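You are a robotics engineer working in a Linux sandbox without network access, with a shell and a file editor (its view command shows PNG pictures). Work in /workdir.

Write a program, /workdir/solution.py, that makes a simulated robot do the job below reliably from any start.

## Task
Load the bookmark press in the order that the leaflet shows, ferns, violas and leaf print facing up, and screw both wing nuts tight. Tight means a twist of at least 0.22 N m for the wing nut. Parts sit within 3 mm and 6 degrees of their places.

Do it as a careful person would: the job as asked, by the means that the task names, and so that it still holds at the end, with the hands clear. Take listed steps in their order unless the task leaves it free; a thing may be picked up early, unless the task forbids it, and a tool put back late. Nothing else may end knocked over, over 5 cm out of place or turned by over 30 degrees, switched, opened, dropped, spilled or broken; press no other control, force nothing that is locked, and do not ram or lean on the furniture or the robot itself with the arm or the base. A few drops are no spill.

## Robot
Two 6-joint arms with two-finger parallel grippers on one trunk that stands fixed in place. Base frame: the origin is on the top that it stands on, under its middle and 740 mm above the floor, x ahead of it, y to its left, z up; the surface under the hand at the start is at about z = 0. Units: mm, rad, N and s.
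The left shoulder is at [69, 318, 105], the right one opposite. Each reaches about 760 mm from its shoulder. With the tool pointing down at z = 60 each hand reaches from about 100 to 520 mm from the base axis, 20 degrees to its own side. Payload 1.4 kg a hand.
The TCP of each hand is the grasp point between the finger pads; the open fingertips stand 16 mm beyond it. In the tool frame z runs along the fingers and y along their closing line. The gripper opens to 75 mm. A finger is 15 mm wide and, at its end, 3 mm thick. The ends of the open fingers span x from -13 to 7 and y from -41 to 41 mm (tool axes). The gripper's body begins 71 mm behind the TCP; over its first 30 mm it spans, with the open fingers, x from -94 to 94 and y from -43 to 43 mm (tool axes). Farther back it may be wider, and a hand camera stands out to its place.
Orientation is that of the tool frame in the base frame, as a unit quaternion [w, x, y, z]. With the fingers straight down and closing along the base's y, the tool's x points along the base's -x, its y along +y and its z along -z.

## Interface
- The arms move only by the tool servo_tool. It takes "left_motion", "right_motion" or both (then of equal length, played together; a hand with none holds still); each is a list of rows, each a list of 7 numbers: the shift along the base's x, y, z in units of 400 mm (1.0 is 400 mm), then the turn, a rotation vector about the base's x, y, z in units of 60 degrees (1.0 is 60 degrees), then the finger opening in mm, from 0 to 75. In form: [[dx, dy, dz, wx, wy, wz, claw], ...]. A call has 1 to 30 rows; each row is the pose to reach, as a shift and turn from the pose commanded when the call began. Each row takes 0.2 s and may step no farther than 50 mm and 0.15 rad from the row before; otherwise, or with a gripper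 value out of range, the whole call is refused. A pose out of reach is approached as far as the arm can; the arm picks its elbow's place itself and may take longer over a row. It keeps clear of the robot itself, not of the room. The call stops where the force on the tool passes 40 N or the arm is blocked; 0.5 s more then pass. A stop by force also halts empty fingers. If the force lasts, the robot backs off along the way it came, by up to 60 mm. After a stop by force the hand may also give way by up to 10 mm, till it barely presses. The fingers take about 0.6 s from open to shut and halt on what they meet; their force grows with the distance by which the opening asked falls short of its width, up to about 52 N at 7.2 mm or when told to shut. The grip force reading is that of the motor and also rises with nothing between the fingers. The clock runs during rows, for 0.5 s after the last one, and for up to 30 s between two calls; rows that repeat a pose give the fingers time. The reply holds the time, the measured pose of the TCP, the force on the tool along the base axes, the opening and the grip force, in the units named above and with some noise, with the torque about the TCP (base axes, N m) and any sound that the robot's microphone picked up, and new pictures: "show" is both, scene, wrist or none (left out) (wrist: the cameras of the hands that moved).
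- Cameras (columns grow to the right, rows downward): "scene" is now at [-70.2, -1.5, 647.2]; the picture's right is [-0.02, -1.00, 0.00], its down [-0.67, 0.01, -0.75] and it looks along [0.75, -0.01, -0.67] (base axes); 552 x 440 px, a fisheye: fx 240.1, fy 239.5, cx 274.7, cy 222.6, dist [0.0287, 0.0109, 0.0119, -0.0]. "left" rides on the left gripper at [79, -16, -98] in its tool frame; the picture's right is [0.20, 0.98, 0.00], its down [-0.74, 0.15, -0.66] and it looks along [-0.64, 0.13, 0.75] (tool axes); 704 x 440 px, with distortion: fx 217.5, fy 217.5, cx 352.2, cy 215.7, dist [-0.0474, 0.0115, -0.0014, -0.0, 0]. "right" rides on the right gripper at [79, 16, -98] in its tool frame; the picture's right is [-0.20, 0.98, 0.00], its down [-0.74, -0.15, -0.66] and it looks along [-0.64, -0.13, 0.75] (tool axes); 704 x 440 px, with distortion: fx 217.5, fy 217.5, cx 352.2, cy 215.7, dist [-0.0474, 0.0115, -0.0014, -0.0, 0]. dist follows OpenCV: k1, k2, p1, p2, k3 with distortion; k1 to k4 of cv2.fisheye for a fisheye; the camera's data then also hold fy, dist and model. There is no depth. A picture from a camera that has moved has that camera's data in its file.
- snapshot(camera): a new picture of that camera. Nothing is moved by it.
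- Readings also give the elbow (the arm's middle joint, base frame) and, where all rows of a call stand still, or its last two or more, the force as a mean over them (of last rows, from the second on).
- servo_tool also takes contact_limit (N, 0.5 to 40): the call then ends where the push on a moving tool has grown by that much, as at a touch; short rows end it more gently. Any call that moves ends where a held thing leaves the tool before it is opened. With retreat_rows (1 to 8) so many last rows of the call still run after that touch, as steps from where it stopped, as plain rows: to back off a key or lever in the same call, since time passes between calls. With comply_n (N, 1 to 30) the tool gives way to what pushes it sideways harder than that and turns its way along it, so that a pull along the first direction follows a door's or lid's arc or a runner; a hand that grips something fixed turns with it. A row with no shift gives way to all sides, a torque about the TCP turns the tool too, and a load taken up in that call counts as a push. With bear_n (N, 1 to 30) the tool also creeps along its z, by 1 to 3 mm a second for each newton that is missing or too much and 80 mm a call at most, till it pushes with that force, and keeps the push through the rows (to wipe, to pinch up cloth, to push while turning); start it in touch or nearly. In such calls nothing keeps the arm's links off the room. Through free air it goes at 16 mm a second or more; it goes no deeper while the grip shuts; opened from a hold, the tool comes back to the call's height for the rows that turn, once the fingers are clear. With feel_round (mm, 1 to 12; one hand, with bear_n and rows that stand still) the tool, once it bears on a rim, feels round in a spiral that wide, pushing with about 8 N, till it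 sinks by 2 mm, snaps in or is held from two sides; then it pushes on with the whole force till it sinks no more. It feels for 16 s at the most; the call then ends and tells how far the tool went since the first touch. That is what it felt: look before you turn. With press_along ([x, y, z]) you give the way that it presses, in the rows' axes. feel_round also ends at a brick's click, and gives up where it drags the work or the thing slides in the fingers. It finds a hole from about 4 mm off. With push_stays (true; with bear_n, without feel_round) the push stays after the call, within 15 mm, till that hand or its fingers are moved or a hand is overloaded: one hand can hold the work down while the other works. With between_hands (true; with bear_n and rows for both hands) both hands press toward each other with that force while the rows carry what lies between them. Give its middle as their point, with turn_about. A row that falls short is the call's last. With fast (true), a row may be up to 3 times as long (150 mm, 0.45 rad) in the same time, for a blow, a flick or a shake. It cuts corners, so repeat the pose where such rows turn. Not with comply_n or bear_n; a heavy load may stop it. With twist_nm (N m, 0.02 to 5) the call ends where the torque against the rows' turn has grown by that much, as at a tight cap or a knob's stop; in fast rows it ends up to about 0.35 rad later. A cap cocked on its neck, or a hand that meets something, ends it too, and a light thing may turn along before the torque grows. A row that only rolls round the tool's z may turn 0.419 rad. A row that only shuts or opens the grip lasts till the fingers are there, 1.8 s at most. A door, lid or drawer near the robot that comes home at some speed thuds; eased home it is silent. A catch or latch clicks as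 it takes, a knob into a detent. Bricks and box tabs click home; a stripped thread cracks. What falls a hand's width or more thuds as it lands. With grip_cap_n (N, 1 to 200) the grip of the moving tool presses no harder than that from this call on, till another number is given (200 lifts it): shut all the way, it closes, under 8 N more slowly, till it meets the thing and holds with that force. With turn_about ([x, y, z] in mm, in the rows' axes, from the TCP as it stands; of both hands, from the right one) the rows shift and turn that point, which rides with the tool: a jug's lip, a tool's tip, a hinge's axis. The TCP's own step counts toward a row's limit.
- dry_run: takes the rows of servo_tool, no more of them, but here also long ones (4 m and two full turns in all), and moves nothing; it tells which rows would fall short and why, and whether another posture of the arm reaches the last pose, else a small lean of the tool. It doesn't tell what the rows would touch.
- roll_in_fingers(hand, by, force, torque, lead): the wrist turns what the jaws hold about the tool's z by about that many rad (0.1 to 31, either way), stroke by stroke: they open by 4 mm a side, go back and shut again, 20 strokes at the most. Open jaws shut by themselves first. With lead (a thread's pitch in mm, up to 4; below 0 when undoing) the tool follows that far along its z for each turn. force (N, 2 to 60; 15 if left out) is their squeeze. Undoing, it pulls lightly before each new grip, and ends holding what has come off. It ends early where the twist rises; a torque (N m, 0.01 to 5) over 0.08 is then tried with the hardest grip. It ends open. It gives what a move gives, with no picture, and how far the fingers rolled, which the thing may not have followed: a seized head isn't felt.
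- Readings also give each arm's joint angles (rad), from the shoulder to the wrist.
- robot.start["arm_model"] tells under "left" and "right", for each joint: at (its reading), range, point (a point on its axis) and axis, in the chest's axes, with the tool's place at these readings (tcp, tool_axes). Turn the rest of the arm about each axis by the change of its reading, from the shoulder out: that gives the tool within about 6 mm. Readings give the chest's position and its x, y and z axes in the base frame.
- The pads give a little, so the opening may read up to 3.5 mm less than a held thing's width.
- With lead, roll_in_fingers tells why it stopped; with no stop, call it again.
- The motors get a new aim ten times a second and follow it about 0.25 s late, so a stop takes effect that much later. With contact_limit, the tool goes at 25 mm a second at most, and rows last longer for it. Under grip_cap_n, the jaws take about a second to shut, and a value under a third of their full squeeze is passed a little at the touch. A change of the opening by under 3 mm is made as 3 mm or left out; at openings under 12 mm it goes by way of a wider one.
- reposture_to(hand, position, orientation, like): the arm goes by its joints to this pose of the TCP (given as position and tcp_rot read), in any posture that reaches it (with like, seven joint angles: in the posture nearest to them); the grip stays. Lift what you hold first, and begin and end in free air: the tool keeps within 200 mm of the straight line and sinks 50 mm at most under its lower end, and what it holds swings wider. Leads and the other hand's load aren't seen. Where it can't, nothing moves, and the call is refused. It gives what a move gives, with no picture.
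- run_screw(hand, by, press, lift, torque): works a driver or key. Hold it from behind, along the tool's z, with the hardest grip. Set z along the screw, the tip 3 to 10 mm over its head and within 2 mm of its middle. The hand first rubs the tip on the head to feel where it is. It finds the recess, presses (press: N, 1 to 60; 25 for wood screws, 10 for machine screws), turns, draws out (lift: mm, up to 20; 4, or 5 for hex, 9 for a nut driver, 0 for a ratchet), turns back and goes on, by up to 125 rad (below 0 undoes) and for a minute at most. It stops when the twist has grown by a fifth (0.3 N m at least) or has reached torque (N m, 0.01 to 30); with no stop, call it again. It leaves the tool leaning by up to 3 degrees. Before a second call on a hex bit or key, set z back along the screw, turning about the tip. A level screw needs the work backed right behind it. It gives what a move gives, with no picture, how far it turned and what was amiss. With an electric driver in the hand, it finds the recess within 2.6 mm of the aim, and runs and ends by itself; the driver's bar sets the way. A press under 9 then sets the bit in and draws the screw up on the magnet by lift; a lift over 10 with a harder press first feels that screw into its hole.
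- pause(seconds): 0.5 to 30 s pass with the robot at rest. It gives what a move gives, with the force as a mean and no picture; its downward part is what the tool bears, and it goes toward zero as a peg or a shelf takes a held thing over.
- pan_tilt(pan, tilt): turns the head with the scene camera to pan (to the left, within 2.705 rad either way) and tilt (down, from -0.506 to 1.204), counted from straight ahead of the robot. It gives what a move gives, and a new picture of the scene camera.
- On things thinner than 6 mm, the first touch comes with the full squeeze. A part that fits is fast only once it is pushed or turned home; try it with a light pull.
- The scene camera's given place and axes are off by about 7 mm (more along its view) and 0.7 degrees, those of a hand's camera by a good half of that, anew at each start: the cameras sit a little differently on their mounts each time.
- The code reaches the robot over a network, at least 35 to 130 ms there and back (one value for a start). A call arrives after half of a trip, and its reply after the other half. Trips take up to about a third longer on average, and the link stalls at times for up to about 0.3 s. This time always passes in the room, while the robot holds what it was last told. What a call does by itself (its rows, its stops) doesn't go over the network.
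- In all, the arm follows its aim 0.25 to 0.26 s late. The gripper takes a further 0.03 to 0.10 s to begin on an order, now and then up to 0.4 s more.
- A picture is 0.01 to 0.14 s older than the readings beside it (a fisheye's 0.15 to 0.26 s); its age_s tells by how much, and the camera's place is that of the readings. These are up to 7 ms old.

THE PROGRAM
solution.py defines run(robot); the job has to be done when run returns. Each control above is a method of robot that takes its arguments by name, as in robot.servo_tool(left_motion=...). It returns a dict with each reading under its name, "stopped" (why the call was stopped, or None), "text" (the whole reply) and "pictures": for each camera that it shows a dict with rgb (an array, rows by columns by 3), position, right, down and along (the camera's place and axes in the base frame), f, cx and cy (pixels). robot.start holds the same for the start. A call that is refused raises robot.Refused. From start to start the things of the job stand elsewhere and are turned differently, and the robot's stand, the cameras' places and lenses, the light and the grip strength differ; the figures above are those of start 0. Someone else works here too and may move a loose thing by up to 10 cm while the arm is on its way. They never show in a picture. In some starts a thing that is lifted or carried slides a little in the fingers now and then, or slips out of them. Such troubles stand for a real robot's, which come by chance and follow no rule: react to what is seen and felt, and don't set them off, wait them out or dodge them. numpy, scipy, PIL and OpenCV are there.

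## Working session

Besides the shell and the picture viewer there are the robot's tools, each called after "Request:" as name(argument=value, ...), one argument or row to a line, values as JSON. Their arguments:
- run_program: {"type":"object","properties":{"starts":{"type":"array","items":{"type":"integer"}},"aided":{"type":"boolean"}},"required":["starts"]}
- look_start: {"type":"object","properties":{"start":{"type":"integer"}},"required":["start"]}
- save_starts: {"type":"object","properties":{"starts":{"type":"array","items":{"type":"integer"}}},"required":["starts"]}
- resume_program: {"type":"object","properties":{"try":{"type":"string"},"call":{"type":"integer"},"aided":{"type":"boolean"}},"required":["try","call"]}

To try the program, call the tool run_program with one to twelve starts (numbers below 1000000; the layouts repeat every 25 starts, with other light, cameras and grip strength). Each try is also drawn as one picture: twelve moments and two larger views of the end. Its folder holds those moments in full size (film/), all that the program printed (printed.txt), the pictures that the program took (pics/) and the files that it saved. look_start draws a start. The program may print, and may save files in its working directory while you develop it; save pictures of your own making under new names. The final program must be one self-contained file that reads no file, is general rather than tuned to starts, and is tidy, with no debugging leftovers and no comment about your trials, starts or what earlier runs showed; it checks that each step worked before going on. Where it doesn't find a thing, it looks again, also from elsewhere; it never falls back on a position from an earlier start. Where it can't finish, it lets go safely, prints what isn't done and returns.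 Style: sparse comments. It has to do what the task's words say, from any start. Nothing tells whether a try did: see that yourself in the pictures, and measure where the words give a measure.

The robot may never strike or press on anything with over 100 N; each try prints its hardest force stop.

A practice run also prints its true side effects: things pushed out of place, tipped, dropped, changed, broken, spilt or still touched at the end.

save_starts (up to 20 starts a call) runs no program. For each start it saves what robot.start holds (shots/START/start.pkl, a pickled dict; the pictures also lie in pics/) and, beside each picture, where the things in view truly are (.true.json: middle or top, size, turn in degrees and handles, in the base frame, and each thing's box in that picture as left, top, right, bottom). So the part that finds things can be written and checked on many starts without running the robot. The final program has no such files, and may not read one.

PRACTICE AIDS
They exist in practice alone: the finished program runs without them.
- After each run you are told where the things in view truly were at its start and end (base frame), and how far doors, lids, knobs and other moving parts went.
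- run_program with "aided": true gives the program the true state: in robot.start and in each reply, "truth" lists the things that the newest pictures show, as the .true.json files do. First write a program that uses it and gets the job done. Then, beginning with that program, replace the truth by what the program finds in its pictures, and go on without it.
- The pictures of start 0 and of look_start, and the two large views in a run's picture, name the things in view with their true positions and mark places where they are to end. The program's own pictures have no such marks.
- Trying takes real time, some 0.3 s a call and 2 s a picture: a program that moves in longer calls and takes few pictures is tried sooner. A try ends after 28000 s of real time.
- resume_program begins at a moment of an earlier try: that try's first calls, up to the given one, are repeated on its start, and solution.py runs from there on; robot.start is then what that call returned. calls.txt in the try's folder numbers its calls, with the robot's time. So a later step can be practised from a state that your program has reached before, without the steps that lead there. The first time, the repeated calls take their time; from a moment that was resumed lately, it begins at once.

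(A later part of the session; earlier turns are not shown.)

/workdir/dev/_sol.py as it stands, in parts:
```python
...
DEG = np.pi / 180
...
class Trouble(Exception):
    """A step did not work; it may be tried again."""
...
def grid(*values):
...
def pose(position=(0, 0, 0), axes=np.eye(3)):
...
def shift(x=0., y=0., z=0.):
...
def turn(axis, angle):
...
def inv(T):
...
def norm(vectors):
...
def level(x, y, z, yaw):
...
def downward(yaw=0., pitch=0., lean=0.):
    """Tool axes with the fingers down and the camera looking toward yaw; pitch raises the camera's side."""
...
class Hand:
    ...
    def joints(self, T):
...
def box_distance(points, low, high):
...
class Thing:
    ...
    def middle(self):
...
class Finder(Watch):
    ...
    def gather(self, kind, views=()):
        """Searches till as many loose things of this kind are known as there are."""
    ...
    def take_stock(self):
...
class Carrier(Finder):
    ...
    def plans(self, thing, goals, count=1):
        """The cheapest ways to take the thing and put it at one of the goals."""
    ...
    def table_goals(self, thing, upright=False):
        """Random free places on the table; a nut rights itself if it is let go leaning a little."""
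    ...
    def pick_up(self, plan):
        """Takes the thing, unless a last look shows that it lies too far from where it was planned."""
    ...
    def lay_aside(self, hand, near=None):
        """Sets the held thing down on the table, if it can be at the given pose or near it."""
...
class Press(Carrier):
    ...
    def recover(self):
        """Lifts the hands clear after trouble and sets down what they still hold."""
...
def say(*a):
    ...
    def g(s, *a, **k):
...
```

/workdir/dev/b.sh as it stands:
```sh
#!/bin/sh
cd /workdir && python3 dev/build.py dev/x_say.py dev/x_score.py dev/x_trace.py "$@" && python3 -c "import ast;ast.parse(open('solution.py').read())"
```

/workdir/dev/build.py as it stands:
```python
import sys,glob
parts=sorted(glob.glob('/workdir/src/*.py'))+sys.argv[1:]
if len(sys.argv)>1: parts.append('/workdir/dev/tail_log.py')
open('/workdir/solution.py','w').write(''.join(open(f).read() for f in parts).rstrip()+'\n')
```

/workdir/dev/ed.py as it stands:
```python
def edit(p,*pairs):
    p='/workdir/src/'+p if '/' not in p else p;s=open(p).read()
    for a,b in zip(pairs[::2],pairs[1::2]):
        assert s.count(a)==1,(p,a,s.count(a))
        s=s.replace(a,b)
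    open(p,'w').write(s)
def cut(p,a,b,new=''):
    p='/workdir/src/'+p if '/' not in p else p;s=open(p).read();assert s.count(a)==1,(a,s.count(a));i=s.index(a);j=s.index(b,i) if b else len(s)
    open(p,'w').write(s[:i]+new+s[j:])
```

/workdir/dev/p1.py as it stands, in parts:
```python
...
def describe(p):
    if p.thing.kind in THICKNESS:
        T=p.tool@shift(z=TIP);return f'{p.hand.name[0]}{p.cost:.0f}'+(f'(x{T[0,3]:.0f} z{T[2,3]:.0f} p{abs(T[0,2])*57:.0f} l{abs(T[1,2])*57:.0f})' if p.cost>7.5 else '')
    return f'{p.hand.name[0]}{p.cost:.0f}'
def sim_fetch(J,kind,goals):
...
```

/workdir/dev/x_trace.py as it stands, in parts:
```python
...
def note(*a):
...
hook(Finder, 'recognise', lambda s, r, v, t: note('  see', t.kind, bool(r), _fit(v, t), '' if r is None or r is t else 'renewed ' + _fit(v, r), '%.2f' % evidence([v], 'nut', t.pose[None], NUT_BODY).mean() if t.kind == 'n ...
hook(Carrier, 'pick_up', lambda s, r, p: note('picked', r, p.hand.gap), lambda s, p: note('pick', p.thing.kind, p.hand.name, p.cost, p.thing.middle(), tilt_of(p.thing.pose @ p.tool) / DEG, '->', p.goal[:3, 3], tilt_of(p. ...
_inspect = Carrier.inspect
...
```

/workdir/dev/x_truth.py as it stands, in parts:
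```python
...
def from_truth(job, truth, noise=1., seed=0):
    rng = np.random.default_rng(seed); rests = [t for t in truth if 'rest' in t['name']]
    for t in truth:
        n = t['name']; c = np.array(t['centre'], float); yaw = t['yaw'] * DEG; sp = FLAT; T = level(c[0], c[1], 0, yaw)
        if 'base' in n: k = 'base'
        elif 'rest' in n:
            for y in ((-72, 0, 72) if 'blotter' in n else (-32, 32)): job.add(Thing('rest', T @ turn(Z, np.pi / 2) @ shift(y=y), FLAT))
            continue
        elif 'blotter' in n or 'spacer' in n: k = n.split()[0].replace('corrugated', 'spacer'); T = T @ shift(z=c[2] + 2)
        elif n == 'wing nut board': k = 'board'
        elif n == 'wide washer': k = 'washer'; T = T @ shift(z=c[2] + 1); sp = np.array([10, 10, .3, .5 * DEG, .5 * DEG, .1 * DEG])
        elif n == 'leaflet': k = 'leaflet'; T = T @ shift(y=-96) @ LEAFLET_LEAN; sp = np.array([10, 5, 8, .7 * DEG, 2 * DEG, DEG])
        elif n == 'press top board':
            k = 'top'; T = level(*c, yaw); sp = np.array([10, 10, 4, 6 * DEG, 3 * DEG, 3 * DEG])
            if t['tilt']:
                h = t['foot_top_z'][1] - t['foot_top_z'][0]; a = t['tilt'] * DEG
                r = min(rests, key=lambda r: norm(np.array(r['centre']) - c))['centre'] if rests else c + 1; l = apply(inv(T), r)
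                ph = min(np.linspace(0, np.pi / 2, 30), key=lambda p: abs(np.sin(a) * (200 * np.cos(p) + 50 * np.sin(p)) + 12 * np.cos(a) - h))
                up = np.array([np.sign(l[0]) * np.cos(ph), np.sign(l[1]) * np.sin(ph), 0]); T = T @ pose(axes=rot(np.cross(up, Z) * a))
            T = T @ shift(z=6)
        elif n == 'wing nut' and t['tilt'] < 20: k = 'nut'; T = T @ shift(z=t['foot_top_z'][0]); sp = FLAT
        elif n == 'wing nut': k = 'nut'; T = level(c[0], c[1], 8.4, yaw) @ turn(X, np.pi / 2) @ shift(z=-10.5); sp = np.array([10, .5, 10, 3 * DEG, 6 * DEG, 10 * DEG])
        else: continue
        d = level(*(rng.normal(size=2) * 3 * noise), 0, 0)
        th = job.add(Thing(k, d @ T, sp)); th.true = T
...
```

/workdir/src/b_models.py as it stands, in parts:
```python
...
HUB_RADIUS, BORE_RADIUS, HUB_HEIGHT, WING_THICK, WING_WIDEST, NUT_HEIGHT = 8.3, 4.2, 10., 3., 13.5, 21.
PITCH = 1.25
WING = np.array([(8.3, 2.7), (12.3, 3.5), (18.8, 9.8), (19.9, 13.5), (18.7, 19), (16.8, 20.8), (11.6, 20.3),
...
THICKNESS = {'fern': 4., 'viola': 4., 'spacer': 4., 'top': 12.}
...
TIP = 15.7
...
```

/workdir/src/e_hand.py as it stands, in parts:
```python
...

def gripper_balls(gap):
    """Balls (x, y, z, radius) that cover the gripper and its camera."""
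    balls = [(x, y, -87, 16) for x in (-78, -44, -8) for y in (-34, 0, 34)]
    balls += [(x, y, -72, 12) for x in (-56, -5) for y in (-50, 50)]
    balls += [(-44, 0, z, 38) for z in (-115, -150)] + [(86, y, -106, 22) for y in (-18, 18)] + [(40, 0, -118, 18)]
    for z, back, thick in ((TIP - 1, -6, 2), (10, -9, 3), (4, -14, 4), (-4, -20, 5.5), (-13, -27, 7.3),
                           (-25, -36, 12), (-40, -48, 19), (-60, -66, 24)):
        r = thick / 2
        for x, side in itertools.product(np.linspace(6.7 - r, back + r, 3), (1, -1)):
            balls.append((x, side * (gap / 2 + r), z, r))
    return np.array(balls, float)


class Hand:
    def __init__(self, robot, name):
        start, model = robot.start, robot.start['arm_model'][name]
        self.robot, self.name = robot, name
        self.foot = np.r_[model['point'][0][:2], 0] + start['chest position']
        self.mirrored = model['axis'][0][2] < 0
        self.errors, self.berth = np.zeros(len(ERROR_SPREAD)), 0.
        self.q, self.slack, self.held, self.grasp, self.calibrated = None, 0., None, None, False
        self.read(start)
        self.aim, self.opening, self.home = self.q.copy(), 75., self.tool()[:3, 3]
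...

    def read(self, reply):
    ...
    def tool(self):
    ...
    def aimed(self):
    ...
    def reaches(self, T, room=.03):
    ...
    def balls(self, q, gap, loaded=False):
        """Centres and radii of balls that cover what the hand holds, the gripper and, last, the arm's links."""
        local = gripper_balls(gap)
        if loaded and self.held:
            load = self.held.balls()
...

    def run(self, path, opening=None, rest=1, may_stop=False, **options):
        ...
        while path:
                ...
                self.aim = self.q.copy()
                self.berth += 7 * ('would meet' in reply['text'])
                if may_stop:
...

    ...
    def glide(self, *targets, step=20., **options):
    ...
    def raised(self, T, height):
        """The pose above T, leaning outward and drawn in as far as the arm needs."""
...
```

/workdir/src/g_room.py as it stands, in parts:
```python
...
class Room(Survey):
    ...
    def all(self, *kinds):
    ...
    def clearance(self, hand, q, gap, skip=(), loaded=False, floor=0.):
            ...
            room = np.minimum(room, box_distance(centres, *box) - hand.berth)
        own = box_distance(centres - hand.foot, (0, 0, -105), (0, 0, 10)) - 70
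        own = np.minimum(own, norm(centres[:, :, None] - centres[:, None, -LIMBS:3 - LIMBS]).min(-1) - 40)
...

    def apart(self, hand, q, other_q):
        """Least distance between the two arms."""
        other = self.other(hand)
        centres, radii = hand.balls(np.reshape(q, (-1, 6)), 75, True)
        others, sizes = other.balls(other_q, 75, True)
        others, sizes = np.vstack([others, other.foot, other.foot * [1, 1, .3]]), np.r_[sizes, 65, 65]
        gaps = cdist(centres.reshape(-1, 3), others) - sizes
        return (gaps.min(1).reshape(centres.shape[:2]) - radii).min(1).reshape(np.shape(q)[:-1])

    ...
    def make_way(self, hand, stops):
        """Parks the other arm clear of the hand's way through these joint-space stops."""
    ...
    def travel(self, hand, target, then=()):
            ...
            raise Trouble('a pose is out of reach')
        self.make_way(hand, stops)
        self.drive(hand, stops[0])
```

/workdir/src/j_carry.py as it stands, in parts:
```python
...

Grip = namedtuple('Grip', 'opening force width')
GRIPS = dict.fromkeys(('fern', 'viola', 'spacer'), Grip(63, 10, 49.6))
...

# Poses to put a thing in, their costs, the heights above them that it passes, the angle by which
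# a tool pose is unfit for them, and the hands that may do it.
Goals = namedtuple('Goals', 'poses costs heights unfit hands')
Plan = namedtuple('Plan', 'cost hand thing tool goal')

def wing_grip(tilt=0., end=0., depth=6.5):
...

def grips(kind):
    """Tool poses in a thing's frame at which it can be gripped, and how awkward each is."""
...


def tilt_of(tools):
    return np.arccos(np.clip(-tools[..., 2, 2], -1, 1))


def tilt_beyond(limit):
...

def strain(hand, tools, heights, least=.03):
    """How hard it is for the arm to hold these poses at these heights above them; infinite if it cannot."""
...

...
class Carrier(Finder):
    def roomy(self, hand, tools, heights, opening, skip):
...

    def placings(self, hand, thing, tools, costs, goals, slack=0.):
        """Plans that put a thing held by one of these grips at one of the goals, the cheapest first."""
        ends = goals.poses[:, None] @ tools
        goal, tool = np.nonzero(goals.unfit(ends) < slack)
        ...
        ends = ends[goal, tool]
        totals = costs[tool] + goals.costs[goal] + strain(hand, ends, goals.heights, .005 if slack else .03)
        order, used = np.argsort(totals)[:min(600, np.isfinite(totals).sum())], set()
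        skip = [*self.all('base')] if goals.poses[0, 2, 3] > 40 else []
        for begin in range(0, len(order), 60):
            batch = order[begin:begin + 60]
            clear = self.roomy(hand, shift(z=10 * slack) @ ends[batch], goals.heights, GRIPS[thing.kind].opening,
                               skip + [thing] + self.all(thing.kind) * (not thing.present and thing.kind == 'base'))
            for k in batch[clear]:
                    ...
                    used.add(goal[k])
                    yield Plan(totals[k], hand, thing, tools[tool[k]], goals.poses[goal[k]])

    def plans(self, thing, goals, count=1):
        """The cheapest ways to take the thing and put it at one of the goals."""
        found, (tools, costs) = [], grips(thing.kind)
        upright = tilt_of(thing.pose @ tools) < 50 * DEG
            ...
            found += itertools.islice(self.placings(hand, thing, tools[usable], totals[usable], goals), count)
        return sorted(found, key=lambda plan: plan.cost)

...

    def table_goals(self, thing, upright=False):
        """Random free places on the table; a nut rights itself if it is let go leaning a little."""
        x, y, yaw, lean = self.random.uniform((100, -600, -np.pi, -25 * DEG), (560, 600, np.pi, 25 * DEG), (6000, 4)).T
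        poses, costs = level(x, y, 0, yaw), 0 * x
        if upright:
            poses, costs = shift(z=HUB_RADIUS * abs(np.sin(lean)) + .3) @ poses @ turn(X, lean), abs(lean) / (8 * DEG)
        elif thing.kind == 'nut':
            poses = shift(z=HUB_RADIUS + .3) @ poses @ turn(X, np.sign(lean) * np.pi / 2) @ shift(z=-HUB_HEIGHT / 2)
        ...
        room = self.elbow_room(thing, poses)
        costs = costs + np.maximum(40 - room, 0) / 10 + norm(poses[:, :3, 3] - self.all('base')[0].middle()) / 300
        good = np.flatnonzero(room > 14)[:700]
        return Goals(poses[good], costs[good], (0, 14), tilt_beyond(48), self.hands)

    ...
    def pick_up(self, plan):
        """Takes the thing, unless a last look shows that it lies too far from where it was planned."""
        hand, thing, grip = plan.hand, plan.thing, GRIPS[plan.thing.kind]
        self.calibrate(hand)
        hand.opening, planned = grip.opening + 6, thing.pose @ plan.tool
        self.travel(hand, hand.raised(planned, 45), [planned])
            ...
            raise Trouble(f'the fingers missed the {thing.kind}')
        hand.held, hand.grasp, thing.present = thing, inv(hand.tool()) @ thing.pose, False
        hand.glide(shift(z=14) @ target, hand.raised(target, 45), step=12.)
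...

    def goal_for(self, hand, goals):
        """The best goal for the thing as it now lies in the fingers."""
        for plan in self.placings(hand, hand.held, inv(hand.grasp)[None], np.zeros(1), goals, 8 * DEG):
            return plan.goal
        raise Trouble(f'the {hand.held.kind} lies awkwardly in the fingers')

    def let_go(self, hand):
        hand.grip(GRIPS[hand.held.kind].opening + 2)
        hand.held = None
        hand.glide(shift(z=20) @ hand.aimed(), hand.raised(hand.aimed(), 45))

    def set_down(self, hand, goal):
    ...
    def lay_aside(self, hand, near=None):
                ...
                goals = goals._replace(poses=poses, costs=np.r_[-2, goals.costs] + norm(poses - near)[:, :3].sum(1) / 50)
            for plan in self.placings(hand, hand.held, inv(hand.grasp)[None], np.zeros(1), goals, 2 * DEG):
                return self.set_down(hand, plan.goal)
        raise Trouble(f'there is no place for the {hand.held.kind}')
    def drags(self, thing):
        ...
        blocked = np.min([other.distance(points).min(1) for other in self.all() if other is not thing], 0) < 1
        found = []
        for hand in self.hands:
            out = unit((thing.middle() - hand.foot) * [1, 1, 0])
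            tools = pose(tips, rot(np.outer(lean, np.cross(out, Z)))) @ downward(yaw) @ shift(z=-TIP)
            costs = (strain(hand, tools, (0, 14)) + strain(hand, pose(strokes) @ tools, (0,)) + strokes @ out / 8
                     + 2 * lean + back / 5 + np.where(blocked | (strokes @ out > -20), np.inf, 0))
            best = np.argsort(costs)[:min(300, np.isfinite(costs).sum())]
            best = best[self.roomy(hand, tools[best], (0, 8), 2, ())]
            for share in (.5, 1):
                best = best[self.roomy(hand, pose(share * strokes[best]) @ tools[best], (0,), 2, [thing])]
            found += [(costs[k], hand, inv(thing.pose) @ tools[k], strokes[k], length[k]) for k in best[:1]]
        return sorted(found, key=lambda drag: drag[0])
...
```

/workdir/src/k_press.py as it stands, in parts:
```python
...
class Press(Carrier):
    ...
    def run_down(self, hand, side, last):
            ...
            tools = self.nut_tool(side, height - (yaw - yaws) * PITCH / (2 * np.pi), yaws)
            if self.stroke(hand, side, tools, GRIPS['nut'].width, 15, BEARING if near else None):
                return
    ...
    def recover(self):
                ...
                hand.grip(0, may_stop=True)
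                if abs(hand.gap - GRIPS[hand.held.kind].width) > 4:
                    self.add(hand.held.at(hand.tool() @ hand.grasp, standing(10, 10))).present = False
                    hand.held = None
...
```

```bash
cd /workdir; cp -r src /tmp/src_030; python3 - <<'E'
exec(open('dev/ed.py').read())
cut('e_hand.py','def gripper_balls(gap):','class Hand:','''def gripper_balls(gap):
    """Balls (x, y, z, radius) that cover the gripper."""
    balls = [(x, y, -87, 16) for x in (-78, -44, -8) for y in (-30, 0, 30)]
    balls += [(x, y, -72, 12) for x in (-56, -5) for y in (-50, 50)]
    balls += [(-44, 0, z, 38) for z in (-115, -150)] + [(x, 0, -116, 18) for x in (20, 55)]
    for side in (1, -1):
        balls += [(-86, side * (gap / 2 + y), -55, 6) for y in (5, 17)]
        for z, back, thick in ((TIP - 1, -6, 2), (10, -9, 3), (4, -14, 4), (-4, -20, 5.5), (-13, -27, 7.3),
                               (-25, -36, 12), (-40, -62, 19), (-62, -91, 24)):
            r = thick / 2
            balls += [(x, side * (gap / 2 + r), z, r) for x in np.linspace(6.7 - r, back + r, 3 + (z < -50))]
    return np.array(balls, float)


''')
edit('e_hand.py','''        local = gripper_balls(gap)
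''','''        local = np.vstack([gripper_balls(gap), np.r_[self.mount[:3, 3] - 3 * Z, 21]])
''','''self.q, self.slack, self.held, self.grasp, self.calibrated = None, 0., None, None, False''',
'''self.q, self.slack, self.calibrated = None, 0., False
        self.held = self.hold = self.grasp = None''',
"self.berth += 7 * ('would meet' in reply['text'])","self.berth = min(self.berth + 5 * ('would meet' in reply['text']), 15)")

edit('g_room.py','''        own = box_distance(centres - hand.foot''','''        room = np.minimum(room, box_distance(centres - self.other(hand).foot, (0, 0, -105), (0, 0, 270)) - 85 - hand.berth)
        own = box_distance(centres - hand.foot''',
'''    def apart(self, hand, q, other_q):
        """Least distance between the two arms."""
        other = self.other(hand)
        centres, radii = hand.balls(np.reshape(q, (-1, 6)), 75, True)
        others, sizes = other.balls(other_q, 75, True)
        others, sizes = np.vstack([others, other.foot, other.foot * [1, 1, .3]]), np.r_[sizes, 65, 65]
        gaps = cdist(centres.reshape(-1, 3), others) - sizes
''','''    def apart(self, hand, q, other_q):
        """Least distance of the arm from those parts of the other one that stand out from its foot."""
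        other = self.other(hand)
        centres, radii = hand.balls(np.reshape(q, (-1, 6)), 75, True)
        others, sizes = other.balls(other_q, 75, True)
        outer = norm((others - other.foot)[:, :2]) > 45
        gaps = cdist(centres.reshape(-1, 3), others[outer]) - sizes[outer]
''',
'''        self.make_way(hand, stops)
''','''        self.make_way(hand, stops)
        if self.apart(hand, stops, self.other(hand).q).min() < 20:
            raise Trouble('the arms are in each other\\'s way')
'''.replace("'the arms are in each other\\'s way'",'"the arms are in each other\'s way"'))

cut('j_carry.py',"Grip = namedtuple","# Poses to put",'''# Tool poses in a thing's frame, how awkward each is, the openings before and after, the force and the width held.
Grip = namedtuple('Grip', 'tools costs opening release force width')

''')
edit('j_carry.py',"'cost hand thing tool goal')","'cost hand thing grip tool goal')")
cut('j_carry.py','def grips(kind):','def tilt_of','''def nut_grips():
    """By the tips of the wings, and by the faces of the hub with the fingers short of the wings."""
    end, tilt, roll, less = grid((0, np.pi), np.arange(-175, 181, 5) * DEG, (0, -.15, .15), (0, 1.2, 3))
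    depth = np.where(abs(tilt) < .4, 6.5, 4.5) + 19 * abs(np.sin(roll) * np.sin(tilt)) - less
    wings = turn(Z, roll) @ wing_grip(tilt, end, depth), 15 * abs(roll) + less * (1 + less * abs(np.sin(tilt)))
    side, end, pitch = grid((0, np.pi), (0, np.pi), np.arange(-25, 26, 5) * DEG)
    hub = (level(0, 0, HUB_HEIGHT / 2, side + pitch) @ turn(X, np.pi / 2) @ turn(Z, end)
           @ shift(z=-TIP - 1.6 - 3 * abs(pitch)), abs(pitch) / (12 * DEG))
    return [Grip(*wings, 54, 54, 18, WING_SPAN), Grip(*hub, 26, 15, 18, HUB_HEIGHT - .5)]


@lru_cache(None)
def grips(kind):
    if kind == 'nut':
        return nut_grips()
    if kind == 'washer':
        yaw, pitch, depth = grid(np.arange(24) * 15 * DEG, np.arange(-32, 33, 8) * DEG, (5, 3, 1.6, .8))
        tools = turn(Z, yaw) @ shift(z=-depth) @ downward(0, pitch) @ shift(z=-TIP)
        return [Grip(tools, abs(pitch) / (8 * DEG) + 5 - depth, 36, 38, 12, 22.8)]
    if kind == 'base':
        end, offset, pitch = grid((0, np.pi), (0, 12), np.arange(-16, 17, 4) * DEG)
        tips, costs = turn(Z, end) @ shift(-offset, 0, 7) @ downward(0, pitch), abs(pitch) / (6 * DEG) + offset / 12
    else:
        end, offset, pitch, lean, less = grid((0, np.pi), (-20, 0, 14, 28, 48, 72), np.arange(-24, 25, 6) * DEG,
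                                              np.arange(-12, 13, 3) * DEG, (0, 2, 3.7))
        thin = THICKNESS[kind] < 5
        depth = np.where(lean, 5.3, 6.5 if thin else 8) + 25 * abs(np.sin(lean)) - less
        tips = turn(Z, end) @ shift(-offset, 0, -depth) @ downward(0, pitch, lean)
        costs = abs(pitch) / (12 * DEG) + abs(lean) / (3 * DEG) + abs(offset - 20) / (30 if thin else 15) + 1.5 * less
    return [Grip(tips @ shift(z=-TIP), costs, 63, 65, {'top': 25, 'base': 35}.get(kind, 10), 49.6)]


''')
edit('b_models.py',"PITCH = 1.25","WING_SPAN, PITCH = 38.6, 1.25")
edit('j_carry.py',"def placings(self, hand, thing, tools, costs, goals, slack=0.):","def placings(self, hand, thing, grip, goals, slack=0.):",
"ends = goals.poses[:, None] @ tools","ends = goals.poses[:, None] @ grip.tools",
"totals = costs[tool] + goals","totals = grip.costs[tool] + goals",
'''        skip = [*self.all('base')] if goals.poses[0, 2, 3] > 40 else []
''','''        skip = [thing] + self.all('base') * bool(thing.kind == 'base' or goals.poses[0, 2, 3] > 40)
''',
'''goals.heights, GRIPS[thing.kind].opening,
                               skip + [thing] + self.all(thing.kind) * (not thing.present and thing.kind == 'base'))''','goals.heights, grip.release, skip)',
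"hand, thing, tools[tool[k]], goals","hand, thing, grip, grip.tools[tool[k]], goals",
"hand, thing, grip = plan.hand, plan.thing, GRIPS[plan.thing.kind]","hand, thing, grip = plan.hand, plan.thing, plan.grip",
"hand.opening, planned = grip.opening + 6,","hand.opening, planned = max(grip.opening + 6, 42),",
"hand.held, hand.grasp, thing.present = thing, inv(hand.tool()) @ thing.pose, False","hand.held, hand.hold, hand.grasp, thing.present = thing, grip, inv(hand.tool()) @ thing.pose, False",
"abs(hand.gap - GRIPS[hand.held.kind].width) > 4:\n            raise","abs(hand.gap - hand.hold.width) > 4:\n            raise",
'''    def goal_for(self, hand, goals):
        """The best goal for the thing as it now lies in the fingers."""
        for plan in self.placings(hand, hand.held, inv(hand.grasp)[None], np.zeros(1), goals, 8 * DEG):
            return plan.goal
''','''    def goals_for(self, hand, goals, slack):
        """The goals that suit the thing as it now lies in the fingers, the best first."""
        grip = hand.hold._replace(tools=inv(hand.grasp)[None], costs=np.zeros(1))
        return (plan.goal for plan in self.placings(hand, hand.held, grip, goals, slack))

    def goal_for(self, hand, goals):
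        for goal in self.goals_for(hand, goals, 8 * DEG):
            return goal
''',
'''        hand.grip(GRIPS[hand.held.kind].opening + 2)
        hand.held = None
        hand.glide(shift(z=20) @ hand.aimed(), hand.raised(hand.aimed(), 45))
''','''        hand.grip(hand.hold.release)
        hand.held, back = None, hand.aimed() @ shift(z=-18)
        back = back if hand.reaches(back, 0) else hand.raised(hand.aimed(), 18)
        hand.glide(back, step=8., rest=0)
        hand.glide(hand.raised(back, 45 - (back - hand.aimed())[2, 3] - 15), opening=max(hand.opening, 42))
'''.replace("45 - (back - hand.aimed())[2, 3] - 15","32"),
'''            for plan in self.placings(hand, hand.held, inv(hand.grasp)[None], np.zeros(1), goals, 2 * DEG):
                return self.set_down(hand, plan.goal)''','''            for goal in self.goals_for(hand, goals, 2 * DEG):
                return self.set_down(hand, goal)''',
"-np.pi, -25 * DEG), (560, 600, np.pi, 25 * DEG)","-np.pi, -34 * DEG), (560, 600, np.pi, 34 * DEG)",
"abs(lean) / (8 * DEG)\n","abs(lean) / (15 * DEG)\n",
"tilt_beyond(48)","tilt_beyond(64)")
cut('j_carry.py',"        found, (tools, costs) = [], grips(thing.kind)","        return sorted(found, key=lambda plan",'''        found = []
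        for hand, grip in itertools.product(goals.hands, grips(thing.kind)):
            tools = thing.pose @ grip.tools
            costs = np.where(tilt_of(tools) < 52 * DEG, grip.costs + .5 * (not hand.calibrated), np.inf)
            costs[np.isfinite(costs)] += strain(hand, tools[np.isfinite(costs)], (0, 14))
            usable = np.argsort(costs)[:min(900, np.isfinite(costs).sum())]
            usable = usable[self.roomy(hand, tools[usable], (0, 14), grip.opening, [thing])]
            usable = usable[::len(usable) * len(goals.poses) // 60000 + 1]
            grip = grip._replace(tools=grip.tools[usable], costs=costs[usable])
            found += itertools.islice(self.placings(hand, thing, grip, goals), count)
''')
edit('k_press.py',"GRIPS['nut'].width, 15","WING_SPAN, 15","GRIPS[hand.held.kind].width","hand.hold.width")
edit('dev/p1.py',"    return f'{p.hand.name[0]}{p.cost:.0f}'\n","    return f'{p.hand.name[0]}{p.cost:.0f}'+(('H' if p.grip.width<12 else 'W')+f'{tilt_of(p.thing.pose@p.tool)/DEG:.0f}/{tilt_of(p.goal@p.tool)/DEG:.0f}/{np.arccos(p.goal[2,2])/DEG:.0f}' if p.thing.kind=='nut' and p.goal[2,3]<40 else '')\n")
E
grep -n GRIPS src/*; cd dev; (python3 p1.py 0 1 2 3 4 5 6 7 8 9 10 11 12 > /tmp/a.txt 2>&1 & python3 p1.py 13 14 15 16 17 18 19 20 21 22 23 24 > /tmp/b.txt 2>&1; wait); cat /tmp/a.txt /tmp/b.txt
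```

```text
0 fe:l4 sp:l3 vi:l3 sp:l7 to:l3 wa:l3 nu:l6W30/46/14>l3 nu:l10H5/58/33>l3 5s
1 fe:l3 sp:l3 vi:l3 sp:l5 to:r5 wa:l4 wa:l3 nu:l6W40/38/12>l4 nu:l6W30/33/27>l3 8s
2 base r7 24mm 1deg fe:r5 sp:r4 vi:r4 sp:r5 to:r4 wa:r2 wa:r2 nu:r6W35/42/13>r4 nu:r6W45/35/10>r4 13s
3 base l6 59mm -8deg fe:l3 sp:l3 vi:l3 sp:l4 to:l3 wa:l3 wa:l4 nu:l4W5/5/90>l6W45/32/13>l4 nu:l7W15/45/30>l3 16s
4 fe:l6 sp:r3 vi:r4 sp:l7 to:r5 wa:r3 wa:r4 nu:l7W45/30/15>r2 nu:r15H15/58/34>l4 8s
5 base l4 35mm -6deg fe:l3 sp:l3 vi:l4 sp:r3 to:l5 wa:l3 nu:l6W35/38/17>l3 nu:l11H15/58/33>l3 12s
6 fe:l5 sp:l3 vi:l4 sp:l21(x-72 z-7 p23 l11) to:l3 wa:l3 wa:l4 nu:l6W25/36/29>l3 nu:l9H5/59/31>l4 5s
7 fe:l6 sp:l3 vi:l3 sp:l9(x-28 z-6 p23 l0) to:l3 wa:l3 wa:l3 nu:l7H0/56/34>l3 nu:l9H0/56/34>l4 6s
8 fe:r3 sp:r3 vi:r3 sp:r4 to:r4 wa:r4 wa:r3 nu:r6W40/40/10>r4 nu:r8W10/48/32>r3 8s
9 base l4 22mm -5deg fe:l3 sp:l3 vi:l2 sp:l3 to:r5 wa:l3 wa:l3 nu:l7W25/47/18>l3 nu:l10H5/57/33>l4 11s
10 fe:r4 sp:r3 vi:r3 sp:r4 to:r8(x14 z-9 p0 l9) wa:r3 wa:r3 nu:r12H5/57/33>r4 6s
11 fe:l6 sp:l3 vi:l4 sp:l9(x-72 z-6 p23 l0) to:l3 wa:l3 nu:l6W15/42/33>l4 nu:l8H0/56/34>l4 3s
12 fe:l4 sp:l3 vi:l3 sp:l14(x-28 z-7 p0 l12) to:l5 wa:l3 wa:l3 nu:l7W20/41/29>l3 nu:l8W40/36/14>l3 5s
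13 fe:l6 sp:l3 vi:l4 sp:l10(x0 z-8 p23 l5) to:l3 wa:l3 wa:l3 nu:l7H0/56/34>l3 nu:l9H0/56/34>l3 7s
14 fe:r4 sp:r4 vi:r4 sp:r4 to:r4 wa:r3 wa:r3 nu:r8W10/49/31>r3 nu:r8H0/58/32>r5 7s
15 fe:l4 sp:l4 vi:l3 sp:l4 to:l4 wa:l3 wa:l3 nu:l4H0/0/90>l9W20/38/32>l3 nu:l10H0/58/32>l5 10s
16 fe:l6 sp:l3 vi:l4 sp:l19(x-20 z-7 p18 l8) to:l4 wa:l3 wa:l3 nu:l6W45/42/3>l4 nu:l9H10/59/31>l3 5s
17 fe:l7 sp:l3 vi:l5 sp:l10(x-72 z-6 p23 l0) to:l3 wa:l3 wa:l3 nu:l6W45/40/5>l3 nu:FAIL 5s
18 fe:l9(x-48 z-6 p23 l0) sp:l4 vi:l6 sp:drag75/36>l9(x-72 z-7 p18 l3) to:l4 wa:l3 wa:l3 nu:l6W35/39/16>l3 nu:l14H15/58/34>l3 5s
19 base l7 57mm 18deg fe:l4 sp:l3 vi:l3 sp:l6 to:l3 wa:l3 wa:l3 nu:l6W40/39/11>l4 nu:l8W20/39/31>l3 12s
20 fe:l5 sp:l3 vi:l4 sp:l6 to:l4 wa:l3 wa:l4 nu:l6W40/42/8>l3 nu:l9H0/58/32>l5 6s
21 base l6 40mm -28deg fe:l3 sp:l2 vi:l3 sp:r4 to:r5 wa:l4 nu:r6W30/40/20>l4 nu:r7W40/34/16>l5 17s
22 base r7 37mm 45deg fe:l3 sp:r3 vi:l3 sp:l3 to:r3 nu:l7H0/59/31>r3 nu:l11H10/58/33>l4 13s
23 fe:l6 sp:l3 vi:l4 sp:drag75/30>l6 to:l3 wa:l3 wa:l4 nu:l8H0/58/32>l4 6s
24 fe:l7 sp:l3 vi:l4 sp:drag75/36>l7 to:l4 wa:l3 wa:l4 nu:l6W30/33/27>l4 nu:l7H5/58/33>l5 7s
```

```bash
cd /workdir; python3 - <<'E'
exec(open('dev/ed.py').read())
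edit('dev/x_truth.py',"level(c[0], c[1], 8.4, yaw)","level(c[0], c[1], max(8.4, c[2] - .6), yaw)")
edit('dev/x_trace.py',"note('pick', p.thing.kind, p.hand.name,","note('pick', p.thing.kind, p.grip.width, p.hand.name,")
E
cat > dev/x_nuts.py <<'E'


def run(robot):
    global grips
    J = Press(robot); J.take_stock(); both = grips('nut')
    for k in range(14):
        try:
            J.gather('nut'); nuts = J.all('nut'); lying = [n for n in nuts if n.pose[2, 2] < .9]
            up = bool(lying); nut = (lying or nuts)[0]
            for choice in ([both[int(k % 6 < 4)]], both):
                grips = lambda kind: choice
                nut.present = False; ps = J.plans(nut, J.table_goals(nut, up), 3); nut.present = True
                if ps: break
            else:
                say('no plan', nut.pose[2, :3] * 57.3); break
            p = ps[0]
            if J.pick_up(p):
                h = p.hand; gap = h.gap; n = J.lay_aside(h, p.goal)
                say('H' if p.grip.width < 12 else 'W', 'from', nut.pose[2, :3] * 57.3, 'tilts', np.array([tilt_of(nut.pose @ p.tool), tilt_of(p.goal @ p.tool), np.arccos(p.goal[2, 2])]) / DEG, gap, 'to', n.pose[2, :3] * 57.3)
        except Trouble:
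            with suppress(Trouble): J.recover()
E
dev/b.sh dev/x_nuts.py
```

```text
(no output)
```

Request:
run_program(
  starts=[7,13],
  aided=true,
)

```text
start 7: the program ran to its end; ended at 264 s after 140 calls; force stops 0; side effects: none; picture: runs/032_start7/film.png
truly, at the start (base frame, mm): bookmark press base middle [281.0, 272.0, 29.0], turned -44.0 degrees; fern blotter middle [530.0, 446.0, 18.0], turned -25.0 degrees; corrugated spacer middle [255.0, 103.0, 18.0], turned -46.0 degrees; viola blotter middle [496.0, 374.0, 18.0], turned -25.0 degrees; corrugated spacer middle [564.0, 519.0, 18.0], turned -25.0 degrees; press top board middle [178.0, -59.0, 6.0], turned 139.0 degrees; wide washer middle [415.0, 182.0, 19.0], turned -143.0 degrees; wide washer middle [380.0, 155.0, 19.0], turned -143.0 degrees; wing nut middle [478.0, 168.0, 9.0], turned -85.0 degrees; wing nut middle [231.0, 228.0, 9.0], turned 85.0 degrees; wing nut board middle [398.0, 168.0, 10.0], turned -143.0 degrees; blotter rest middle [530.0, 446.0, 8.0], turned -115.0 degrees; press board rest middle [226.0, 75.0, 8.0], turned -136.0 degrees; leaflet middle [587.0, 45.0, 133.0], turned -131.0 degrees; yard pilea middle [199.0, -475.0, 98.0], turned 153.0 degrees
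truly, at the end (base frame, mm): bookmark press base middle [281.0, 272.0, 29.0], turned -44.0 degrees; fern blotter middle [530.0, 446.0, 18.0], turned -25.0 degrees; corrugated spacer middle [255.0, 103.0, 18.0], turned -46.0 degrees; viola blotter middle [496.0, 374.0, 18.0], turned -25.0 degrees; corrugated spacer middle [564.0, 519.0, 18.0], turned -25.0 degrees; press top board middle [178.0, -59.0, 6.0], turned 139.0 degrees; wide washer middle [415.0, 182.0, 19.0], turned -143.0 degrees; wide washer middle [380.0, 155.0, 19.0], turned -143.0 degrees; wing nut middle [347.0, -111.0, 10.0], turned 61.0 degrees; wing nut middle [333.0, 377.0, 10.0], turned 6.0 degrees; blotter rest middle [530.0, 446.0, 8.0], turned -115.0 degrees; wing nut board middle [398.0, 168.0, 10.0], turned -143.0 degrees; yard pilea middle [199.0, -475.0, 98.0], turned 153.0 degrees; press board rest middle [226.0, 75.0, 8.0], turned -136.0 degrees; leaflet middle [587.0, 45.0, 133.0], turned -131.0 degrees
#36 search spacer
#89 H from [-1.3 57.3 -0.5] tilts [3.8 57.7 32.4] 9.60 to [-0.1 -0.1 57.3]
#114 search nut
#118 H from [0.6 57.3 -1.4] tilts [1.5 57.0 33.0] 9.80 to [-1.2 47.1 -32.6]
#140 H from [-1.3 47.2 -32.5] tilts [36.7 58.3 33.0] 9.60 to [-0.3 -0.2 57.3]
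#140 no plan [-0.1 -0.1 57.3]
cpu 76 MB 445

start 13: the program ran to its end; ended at 267 s after 135 calls; force stops 0; side effects: none; picture: runs/032_start13/film.png
truly, at the start (base frame, mm): bookmark press base middle [278.0, 276.0, 29.0], turned -94.0 degrees; fern blotter middle [538.0, 425.0, 18.0], turned -51.0 degrees; corrugated spacer middle [167.0, 112.0, 18.0], turned -35.0 degrees; viola blotter middle [475.0, 375.0, 18.0], turned -51.0 degrees; corrugated spacer middle [600.0, 475.0, 18.0], turned -51.0 degrees; press top board middle [120.0, 47.0, 22.0], turned -35.0 degrees; wide washer middle [391.0, 160.0, 19.0], turned -124.0 degrees; wide washer middle [367.0, 123.0, 19.0], turned -124.0 degrees; wing nut middle [415.0, 47.0, 9.0], turned 51.0 degrees; wing nut middle [435.0, 140.0, 9.0], turned 92.0 degrees; wing nut board middle [379.0, 142.0, 10.0], turned -124.0 degrees; blotter rest middle [538.0, 425.0, 8.0], turned -141.0 degrees; yard pilea middle [199.0, -475.0, 98.0], turned 153.0 degrees; leaflet middle [572.0, -14.0, 133.0], turned -130.0 degrees; press board rest middle [144.0, 79.0, 8.0], turned -125.0 degrees
truly, at the end (base frame, mm): bookmark press base middle [278.0, 276.0, 29.0], turned -94.0 degrees; corrugated spacer middle [167.0, 112.0, 18.0], turned -35.0 degrees; corrugated spacer middle [600.0, 475.0, 18.0], turned -51.0 degrees; press top board middle [120.0, 47.0, 22.0], turned -35.0 degrees; wing nut middle [273.0, -187.0, 10.0], turned 4.0 degrees; wing nut middle [108.0, -184.0, 7.0], turned -45.0 degrees; yard pilea middle [199.0, -475.0, 98.0], turned 153.0 degrees; press board rest middle [144.0, 79.0, 8.0], turned -125.0 degrees; wing nut board middle [379.0, 142.0, 10.0], turned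 -124.0 degrees; leaflet middle [572.0, -14.0, 133.0], turned -130.0 degrees
#47 search spacer
#109 search nut
#113 H from [-0.3 57.3 0.2] tilts [0.4 56.0 34.0] 10.00 to [1.1 47.3 -32.3]
#135 H from [-0.2 57.3 -0.5] tilts [0.6 58.7 31.3] 9.70 to [-0.1 -0.3 57.3]
#135 no plan [1.1 47.3 -32.3]
cpu 76 MB 441
```

```bash
cd /workdir; python3 - <<'E'
exec(open('dev/ed.py').read())
edit('j_carry.py',"how awkward each is, the openings before and after, the force and the width held.","how awkward each is, the fingers' opening, their force and the width that they hold.",
"opening release force","opening force","54, 54, 18","54, 18","26, 15, 18","28, 18","36, 38, 12","36, 12","63, 65, {","63, {",
'''            clear = self.roomy(hand, shift(z=10 * slack) @ ends[batch], goals.heights, grip.release, skip)
            for k in batch[clear]:''','''            opened = shift(z=10 * slack + rise(ends[batch], grip.opening - grip.width)) @ ends[batch]
            for k in batch[self.roomy(hand, opened, goals.heights, grip.opening, skip)]:''',
'''def strain(''','''def rise(tools, opened):
    """How far the tool must rise for its lower finger to keep its height while the fingers open by so much."""
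    return abs(tools[..., 2, 1]) * opened / 2


def strain(''',
'''        costs = costs + np.maximum(40 - room, 0) / 10 + norm(poses[:, :3, 3] - self.all('base')[0].middle()) / 300
''','''        costs = costs + np.maximum(40 - room, 0) / 10 + self.remoteness(poses[:, :3, 3])
''',
'''    def table_goals(''','''    def remoteness(self, places):
        """Grows as these places leave the zone in which a hand works with ease."""
        reach = np.min([abs(norm((places - hand.foot)[:, :2]) - 330) + 40 * (not hand.calibrated)
                        for hand in self.hands], 0)
        return (np.maximum(reach - 60, 0) + np.maximum(240 - places[:, 0], 0)) / 30

    def table_goals(''',
'''        hand.grip(hand.hold.release)
''','''        tool, width, growth = hand.aimed(), hand.gap, hand.hold.opening + 2 - hand.gap
        for opened in np.linspace(0, growth, int(rise(tool, growth) / 2.5) + 2)[1:]:
            hand.run([hand.joints(shift(z=rise(tool, opened - 3)) @ tool)], width + opened)
''')
edit('dev/x_nuts.py',"J.plans(nut, J.table_goals(nut, up), 3)","J.plans(nut, J.table_goals(nut, up) if up else topple(J.table_goals(nut, up)), 3)",
"def run(","def topple(g):\n    return g._replace(poses=shift(z=5) @ g.poses @ turn(X, -np.sign(g.poses[:, 2, 1]) * .45))\ndef run(")
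E
dev/b.sh dev/x_nuts.py
```

```text
(no output)
```

Request:
run_program(
  starts=[7,13],
  aided=true,
)

```text
start 7: the program ran to its end; ended at 601 s after 350 calls; force stops 0; side effects: none; picture: runs/033_start7/film.png
truly, at the start (base frame, mm): bookmark press base middle [281.0, 272.0, 29.0], turned -44.0 degrees; fern blotter middle [530.0, 446.0, 18.0], turned -25.0 degrees; corrugated spacer middle [255.0, 103.0, 18.0], turned -46.0 degrees; viola blotter middle [496.0, 374.0, 18.0], turned -25.0 degrees; corrugated spacer middle [564.0, 519.0, 18.0], turned -25.0 degrees; press top board middle [178.0, -59.0, 6.0], turned 139.0 degrees; wide washer middle [415.0, 182.0, 19.0], turned -143.0 degrees; wide washer middle [380.0, 155.0, 19.0], turned -143.0 degrees; wing nut middle [478.0, 168.0, 9.0], turned -85.0 degrees; wing nut middle [231.0, 228.0, 9.0], turned 85.0 degrees; wing nut board middle [398.0, 168.0, 10.0], turned -143.0 degrees; blotter rest middle [530.0, 446.0, 8.0], turned -115.0 degrees; press board rest middle [226.0, 75.0, 8.0], turned -136.0 degrees; leaflet middle [587.0, 45.0, 133.0], turned -131.0 degrees; yard pilea middle [199.0, -475.0, 98.0], turned 153.0 degrees
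truly, at the end (base frame, mm): bookmark press base middle [281.0, 272.0, 29.0], turned -44.0 degrees; fern blotter middle [530.0, 446.0, 18.0], turned -25.0 degrees; corrugated spacer middle [255.0, 103.0, 18.0], turned -46.0 degrees; viola blotter middle [496.0, 372.0, 18.0], turned -28.0 degrees; corrugated spacer middle [564.0, 519.0, 18.0], turned -25.0 degrees; press top board middle [178.0, -59.0, 6.0], turned 139.0 degrees; wide washer middle [415.0, 182.0, 19.0], turned -143.0 degrees; wide washer middle [380.0, 155.0, 19.0], turned -143.0 degrees; wing nut middle [326.0, 377.0, 7.0], turned 23.0 degrees; wing nut middle [255.0, 425.0, 10.0], turned -144.0 degrees; blotter rest middle [530.0, 446.0, 8.0], turned -115.0 degrees; wing nut board middle [398.0, 168.0, 10.0], turned -143.0 degrees; yard pilea middle [199.0, -475.0, 98.0], turned 153.0 degrees; press board rest middle [226.0, 75.0, 8.0], turned -136.0 degrees; leaflet middle [587.0, 45.0, 133.0], turned -131.0 degrees
#34 search spacer
#78 search nut
#82 H from [3.0 57.2 -0.2] tilts [3.0 60.7 29.3] 9.80 to [-0.1 47.8 -31.6]
#86 search nut
#116 H from [-0.3 47.8 -31.5] tilts [33.4 60.1 29.9] 9.90 to [-0.4 -0.4 57.3]
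#141 H from [19.2 54.0 -1.2] tilts [19.6 59.7 30.3] 9.80 to [-0.3 -0.2 57.3]
#164 search nut
#168 W from [-0.3 -0.6 57.3] tilts [25.6 39.2 64.2] 38.90 to [0.8 47.7 -31.8]
#179 TROUBLE there is no place for the nut lay_aside/run/run/<module>/_run_code
#218 H from [1.1 54.0 -19.2] tilts [19.6 56.3 33.7] 11.20 to [-0.2 -0.0 57.3]
#240 W from [-0.3 0.1 57.3] tilts [44.9 19.2 64.2] 38.90 to [13.4 30.4 46.7]
#248 TROUBLE the fingers missed the nut pick_up/run/run/<module>/_run_code
#254 search nut
#294 TROUBLE the fingers missed the nut pick_up/run/run/<module>/_run_code
#325 H from [-18.7 54.2 1.1] tilts [9.1 57.2 33.4] 10.00 to [0.2 -0.3 57.3]
#350 W from [-0.0 -0.1 57.3] tilts [30.1 34.2 64.2] 38.90 to [-8.5 50.4 -25.8]
cpu 119 MB 551

start 13: the program ran to its end; ended at 654 s after 381 calls; force stops 0; side effects: none; picture: runs/033_start13/film.png
truly, at the start (base frame, mm): bookmark press base middle [278.0, 276.0, 29.0], turned -94.0 degrees; fern blotter middle [538.0, 425.0, 18.0], turned -51.0 degrees; corrugated spacer middle [167.0, 112.0, 18.0], turned -35.0 degrees; viola blotter middle [475.0, 375.0, 18.0], turned -51.0 degrees; corrugated spacer middle [600.0, 475.0, 18.0], turned -51.0 degrees; press top board middle [120.0, 47.0, 22.0], turned -35.0 degrees; wide washer middle [391.0, 160.0, 19.0], turned -124.0 degrees; wide washer middle [367.0, 123.0, 19.0], turned -124.0 degrees; wing nut middle [415.0, 47.0, 9.0], turned 51.0 degrees; wing nut middle [435.0, 140.0, 9.0], turned 92.0 degrees; wing nut board middle [379.0, 142.0, 10.0], turned -124.0 degrees; blotter rest middle [538.0, 425.0, 8.0], turned -141.0 degrees; yard pilea middle [199.0, -475.0, 98.0], turned 153.0 degrees; leaflet middle [572.0, -14.0, 133.0], turned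 -130.0 degrees; press board rest middle [144.0, 79.0, 8.0], turned -125.0 degrees
truly, at the end (base frame, mm): bookmark press base middle [278.0, 276.0, 29.0], turned -94.0 degrees; fern blotter middle [538.0, 425.0, 18.0], turned -51.0 degrees; corrugated spacer middle [167.0, 112.0, 18.0], turned -35.0 degrees; viola blotter middle [475.0, 375.0, 18.0], turned -51.0 degrees; corrugated spacer middle [600.0, 475.0, 18.0], turned -51.0 degrees; press top board middle [120.0, 47.0, 22.0], turned -35.0 degrees; wide washer middle [391.0, 160.0, 19.0], turned -124.0 degrees; wide washer middle [367.0, 123.0, 19.0], turned -124.0 degrees; wing nut middle [357.0, 242.0, 10.0], turned -172.0 degrees; wing nut middle [304.0, -200.0, 8.0], turned 44.0 degrees; wing nut board middle [379.0, 142.0, 10.0], turned -124.0 degrees; blotter rest middle [538.0, 425.0, 8.0], turned -141.0 degrees; press board rest middle [144.0, 79.0, 8.0], turned -125.0 degrees; leaflet middle [572.0, -14.0, 133.0], turned -130.0 degrees; yard pilea middle [199.0, -475.0, 98.0], turned 153.0 degrees
#45 search spacer
#51 search top
#95 H from [-0.2 57.3 -1.1] tilts [5.3 61.6 28.5] 10.00 to [0.1 -0.1 57.3]
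#106 TROUBLE there is no place for the nut lay_aside/run/run/<module>/_run_code
#145 W from [-0.2 -0.2 57.3] tilts [50.2 14.2 64.2] 38.90 to [19.5 46.6 -27.0]
#172 H from [1.0 50.3 -27.3] tilts [29.1 57.6 32.6] 10.00 to [-0.4 -0.2 57.3]
#195 W from [0.1 -0.4 57.3] tilts [45.4 19.2 64.2] 38.90 to [13.5 23.6 50.4]
#203 TROUBLE the fingers missed the nut pick_up/run/run/<module>/_run_code
#216 TROUBLE the fingers missed the nut pick_up/run/run/<module>/_run_code
#222 search nut
#264 H from [-0.1 48.3 -30.8] tilts [32.5 60.8 29.2] 9.70 to [0.2 -0.0 57.3]
#310 search nut
#320 W from [-0.4 -0.1 57.3] tilts [29.9 34.2 64.2] 38.90 to [0.0 48.2 -31.0]
#347 H from [0.1 48.5 -30.5] tilts [32.1 62.5 27.5] 10.00 to [-0.2 -0.1 57.3]
#368 W from [-0.1 -0.1 57.3] tilts [30.1 34.2 64.2] 38.90 to [-19.1 45.4 29.3]
#377 TROUBLE the fingers missed the nut pick_up/run/run/<module>/_run_code
cpu 128 MB 559
```

```bash
cd /workdir; sed -n 17,200p runs/033_start7/trace.txt | cut -c1-120 | grep -v picked | awk '{n=substr($1,2)+0} n<95 || (n>168&&n<200) || (n>232&&n<300)'; cat src/d_search.py | sed -n '/^def evidence/,$p'
```

```text
#51 nut [4.1 57.2 -0.1] [486.1 164.1 8.9] 3
#51 nut [0.2 57.3 -1.4] [229.1 225.0 9.3] 2
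#51 pick nut 9.50 left 6.86 [482.4 163.8 8.9] 4.13 -> [374.7 317.7 4.4] 60.74
#53   see nut True 0.48/1.00/2.0  0.64
#58   creep 0.11 1.05
#61   held 0.62 [3.1 -4.3 -0.2 1.0 -0.7 -0.2] 9.80 [-1.0 0.2 -0.2]
#64   held 0.70 [0.5 -0.3 -0.2 0.8 -0.2 -0.6] 9.60 [-0.4 -0.4 -0.6]
#68   creep 0.74 0.89
#75   see nut False 0.25/1.00/-1.0  0.06
#78   see nut False 0.14/1.00/-1.0  0.00
#78 search nut
#82 found nut [383.3 298.8 7.6]
#82 set down nut [-0.1 47.8 -31.6] [7.8 -11.6 8.1]
#82 pick nut 9.50 left 8.92 [232.8 224.8 9.4] 4.91 -> [333.1 378.3 4.8] 57.44
#84   see nut False 0.15/1.00/-1.0  0.00
#86   see nut False 0.04/1.00/-1.0  0.00
#86 search nut
#90 found nut [286.2 172.0 8.5]
#91 pick nut 9.50 left 6.69 [383.3 298.7 7.7] 33.47 -> [345.1 360.5 4.4] 60.15
#93   see nut True 0.53/0.96/0.9  0.61
#171   see nut True 0.53/0.78/0.9  0.49
#176   creep 0.58 0.64
#179   held 0.64 [3.0 -7.0 -1.3 2.5 -1.1 7.6] 9.80 [0.6 0.0 -0.8]
#179 TROUBLE there is no place for the nut lay_aside/run/run/<module>/_run_code
#183   held 0.65 [0.1 0.1 -0.3 0.5 -0.6 -0.6] 9.80 [0.5 -1.2 0.0]
#187   creep 0.62 -0.37
#191   see nut False 0.26/0.94/-1.0  0.13
#193   see nut True 0.45/1.00/1.5  0.54
#193 set down nut [1.0 54.6 -17.5] [-9.3 0.9 1.2]
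#193 pick nut 9.50 left 8.55 [359.3 314.0 7.1] 17.80 -> [415.2 284.6 4.9] 56.28
#195   see nut True 0.37/0.95/2.4  0.52
#236   creep 0.72 -0.68
#240   see nut True 0.43/1.00/3.3  0.65
#240 set down nut [13.4 30.4 46.7] [5.5 9.9 -12.6]
#240 pick nut 38.60 left 3.92 [328.5 390.3 8.1] 15.73 -> [353.0 436.6 0.7] 21.90
#242   see nut True 0.31/1.00/-1.0  0.58
#247   creep 0.41 2.16
#248 TROUBLE the fingers missed the nut pick_up/run/run/<module>/_run_code
#250 pick nut 38.60 left 5.57 [328.6 390.5 7.2] 15.36 -> [331.0 466.3 0.3] 25.25
#252   see nut False 0.25/1.00/-1.0  0.40
#254   see nut False 0.28/1.00/-1.0  0.10
#254 search nut
#285 found nut [325.2 390.7 11.6]
#286 pick nut 38.60 left 5.62 [325.2 390.7 11.6] 17.48 -> [344.6 411.5 4.0] 33.50
#288   see nut True 0.42/1.00/2.8  0.53
#293   creep 0.49 -0.51
#294 TROUBLE the fingers missed the nut pick_up/run/run/<module>/_run_code
#296 pick nut 38.60 left 4.45 [325.3 391.4 9.9] 21.49 -> [325.4 383.6 1.0] 45.05
#298   see nut True 0.48/1.00/0.9  0.57
#298 pick nut 9.50 left 8.59 [320.0 394.9 -0.6] 6.06 -> [260.8 428.3 4.9] 57.18
def evidence(views, kind, poses, points):
    """The metal's colour at these points of each pose, averaged over the views that show them."""
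    total, count = 0, .3
    for view in views:
        where = view.project(poses, points)
        weight = view.shows(where) * view.covers(poses[:, :3, 3], hidden=True)[:, None]
        total, count = total + weight * sample(metal(view, kind), where), count + weight
    return total / count


def brass_spots(views, places):
    """How much each place looks like a blob of brass of a nut's size."""
    core = np.vstack([ring(0 * Z, 5, 4), ring(0 * Z, 10, 8)])[:, :3]
    values = evidence(views, 'nut', pose(places), np.vstack([core, ring(0 * Z, 30, 10)[:, :3]]))
    return values[:, :len(core)].mean(1) - values[:, len(core):].mean(1)


def nut_pose(views, place, random):
    """Merit and pose of the nut near this place whose body is covered best by brass in all views."""
    count = 3000
    lying = random.random(count) < .75
    poses = (pose(place + random.normal(size=(count, 3)) * [4, 4, 2]) @ turn(Z, random.uniform(0, 2 * np.pi, count))
             @ turn(X, lying * np.pi / 2) @ shift(z=-9))
    for scale in (1, .7, .5, .35, .25, .15, 0):
        sunk = np.maximum(-apply(poses, NUT_BODY)[..., 2].min(1), 0)
        merit = evidence(views, 'nut', poses, NUT_BODY).mean(1) - .02 * sunk
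        best = poses[np.argsort(-merit)[:int(8 + 60 * scale)]]
        steps = random.normal(size=(700, 6)) * scale * np.r_[[2.] * 3, [.2] * 3]
        poses = np.concatenate([best, np.resize(best, (700, 4, 4)) @ shift(z=9) @ exp6(steps) @ shift(z=-9)])
    return merit.max(), best[0]


def washer_merit(views, poses):
    """How much greyer than its surroundings a washer's face is at each pose, on its worse half."""
    points = np.vstack([ring(0 * Z, radius, 10)[:, :3] for radius in (8.5, 16)])
    values = evidence(views, 'washer', poses, points)
    return np.sort(values[:, :10] - values[:, 10:], 1)[:, :6].mean(1)
```

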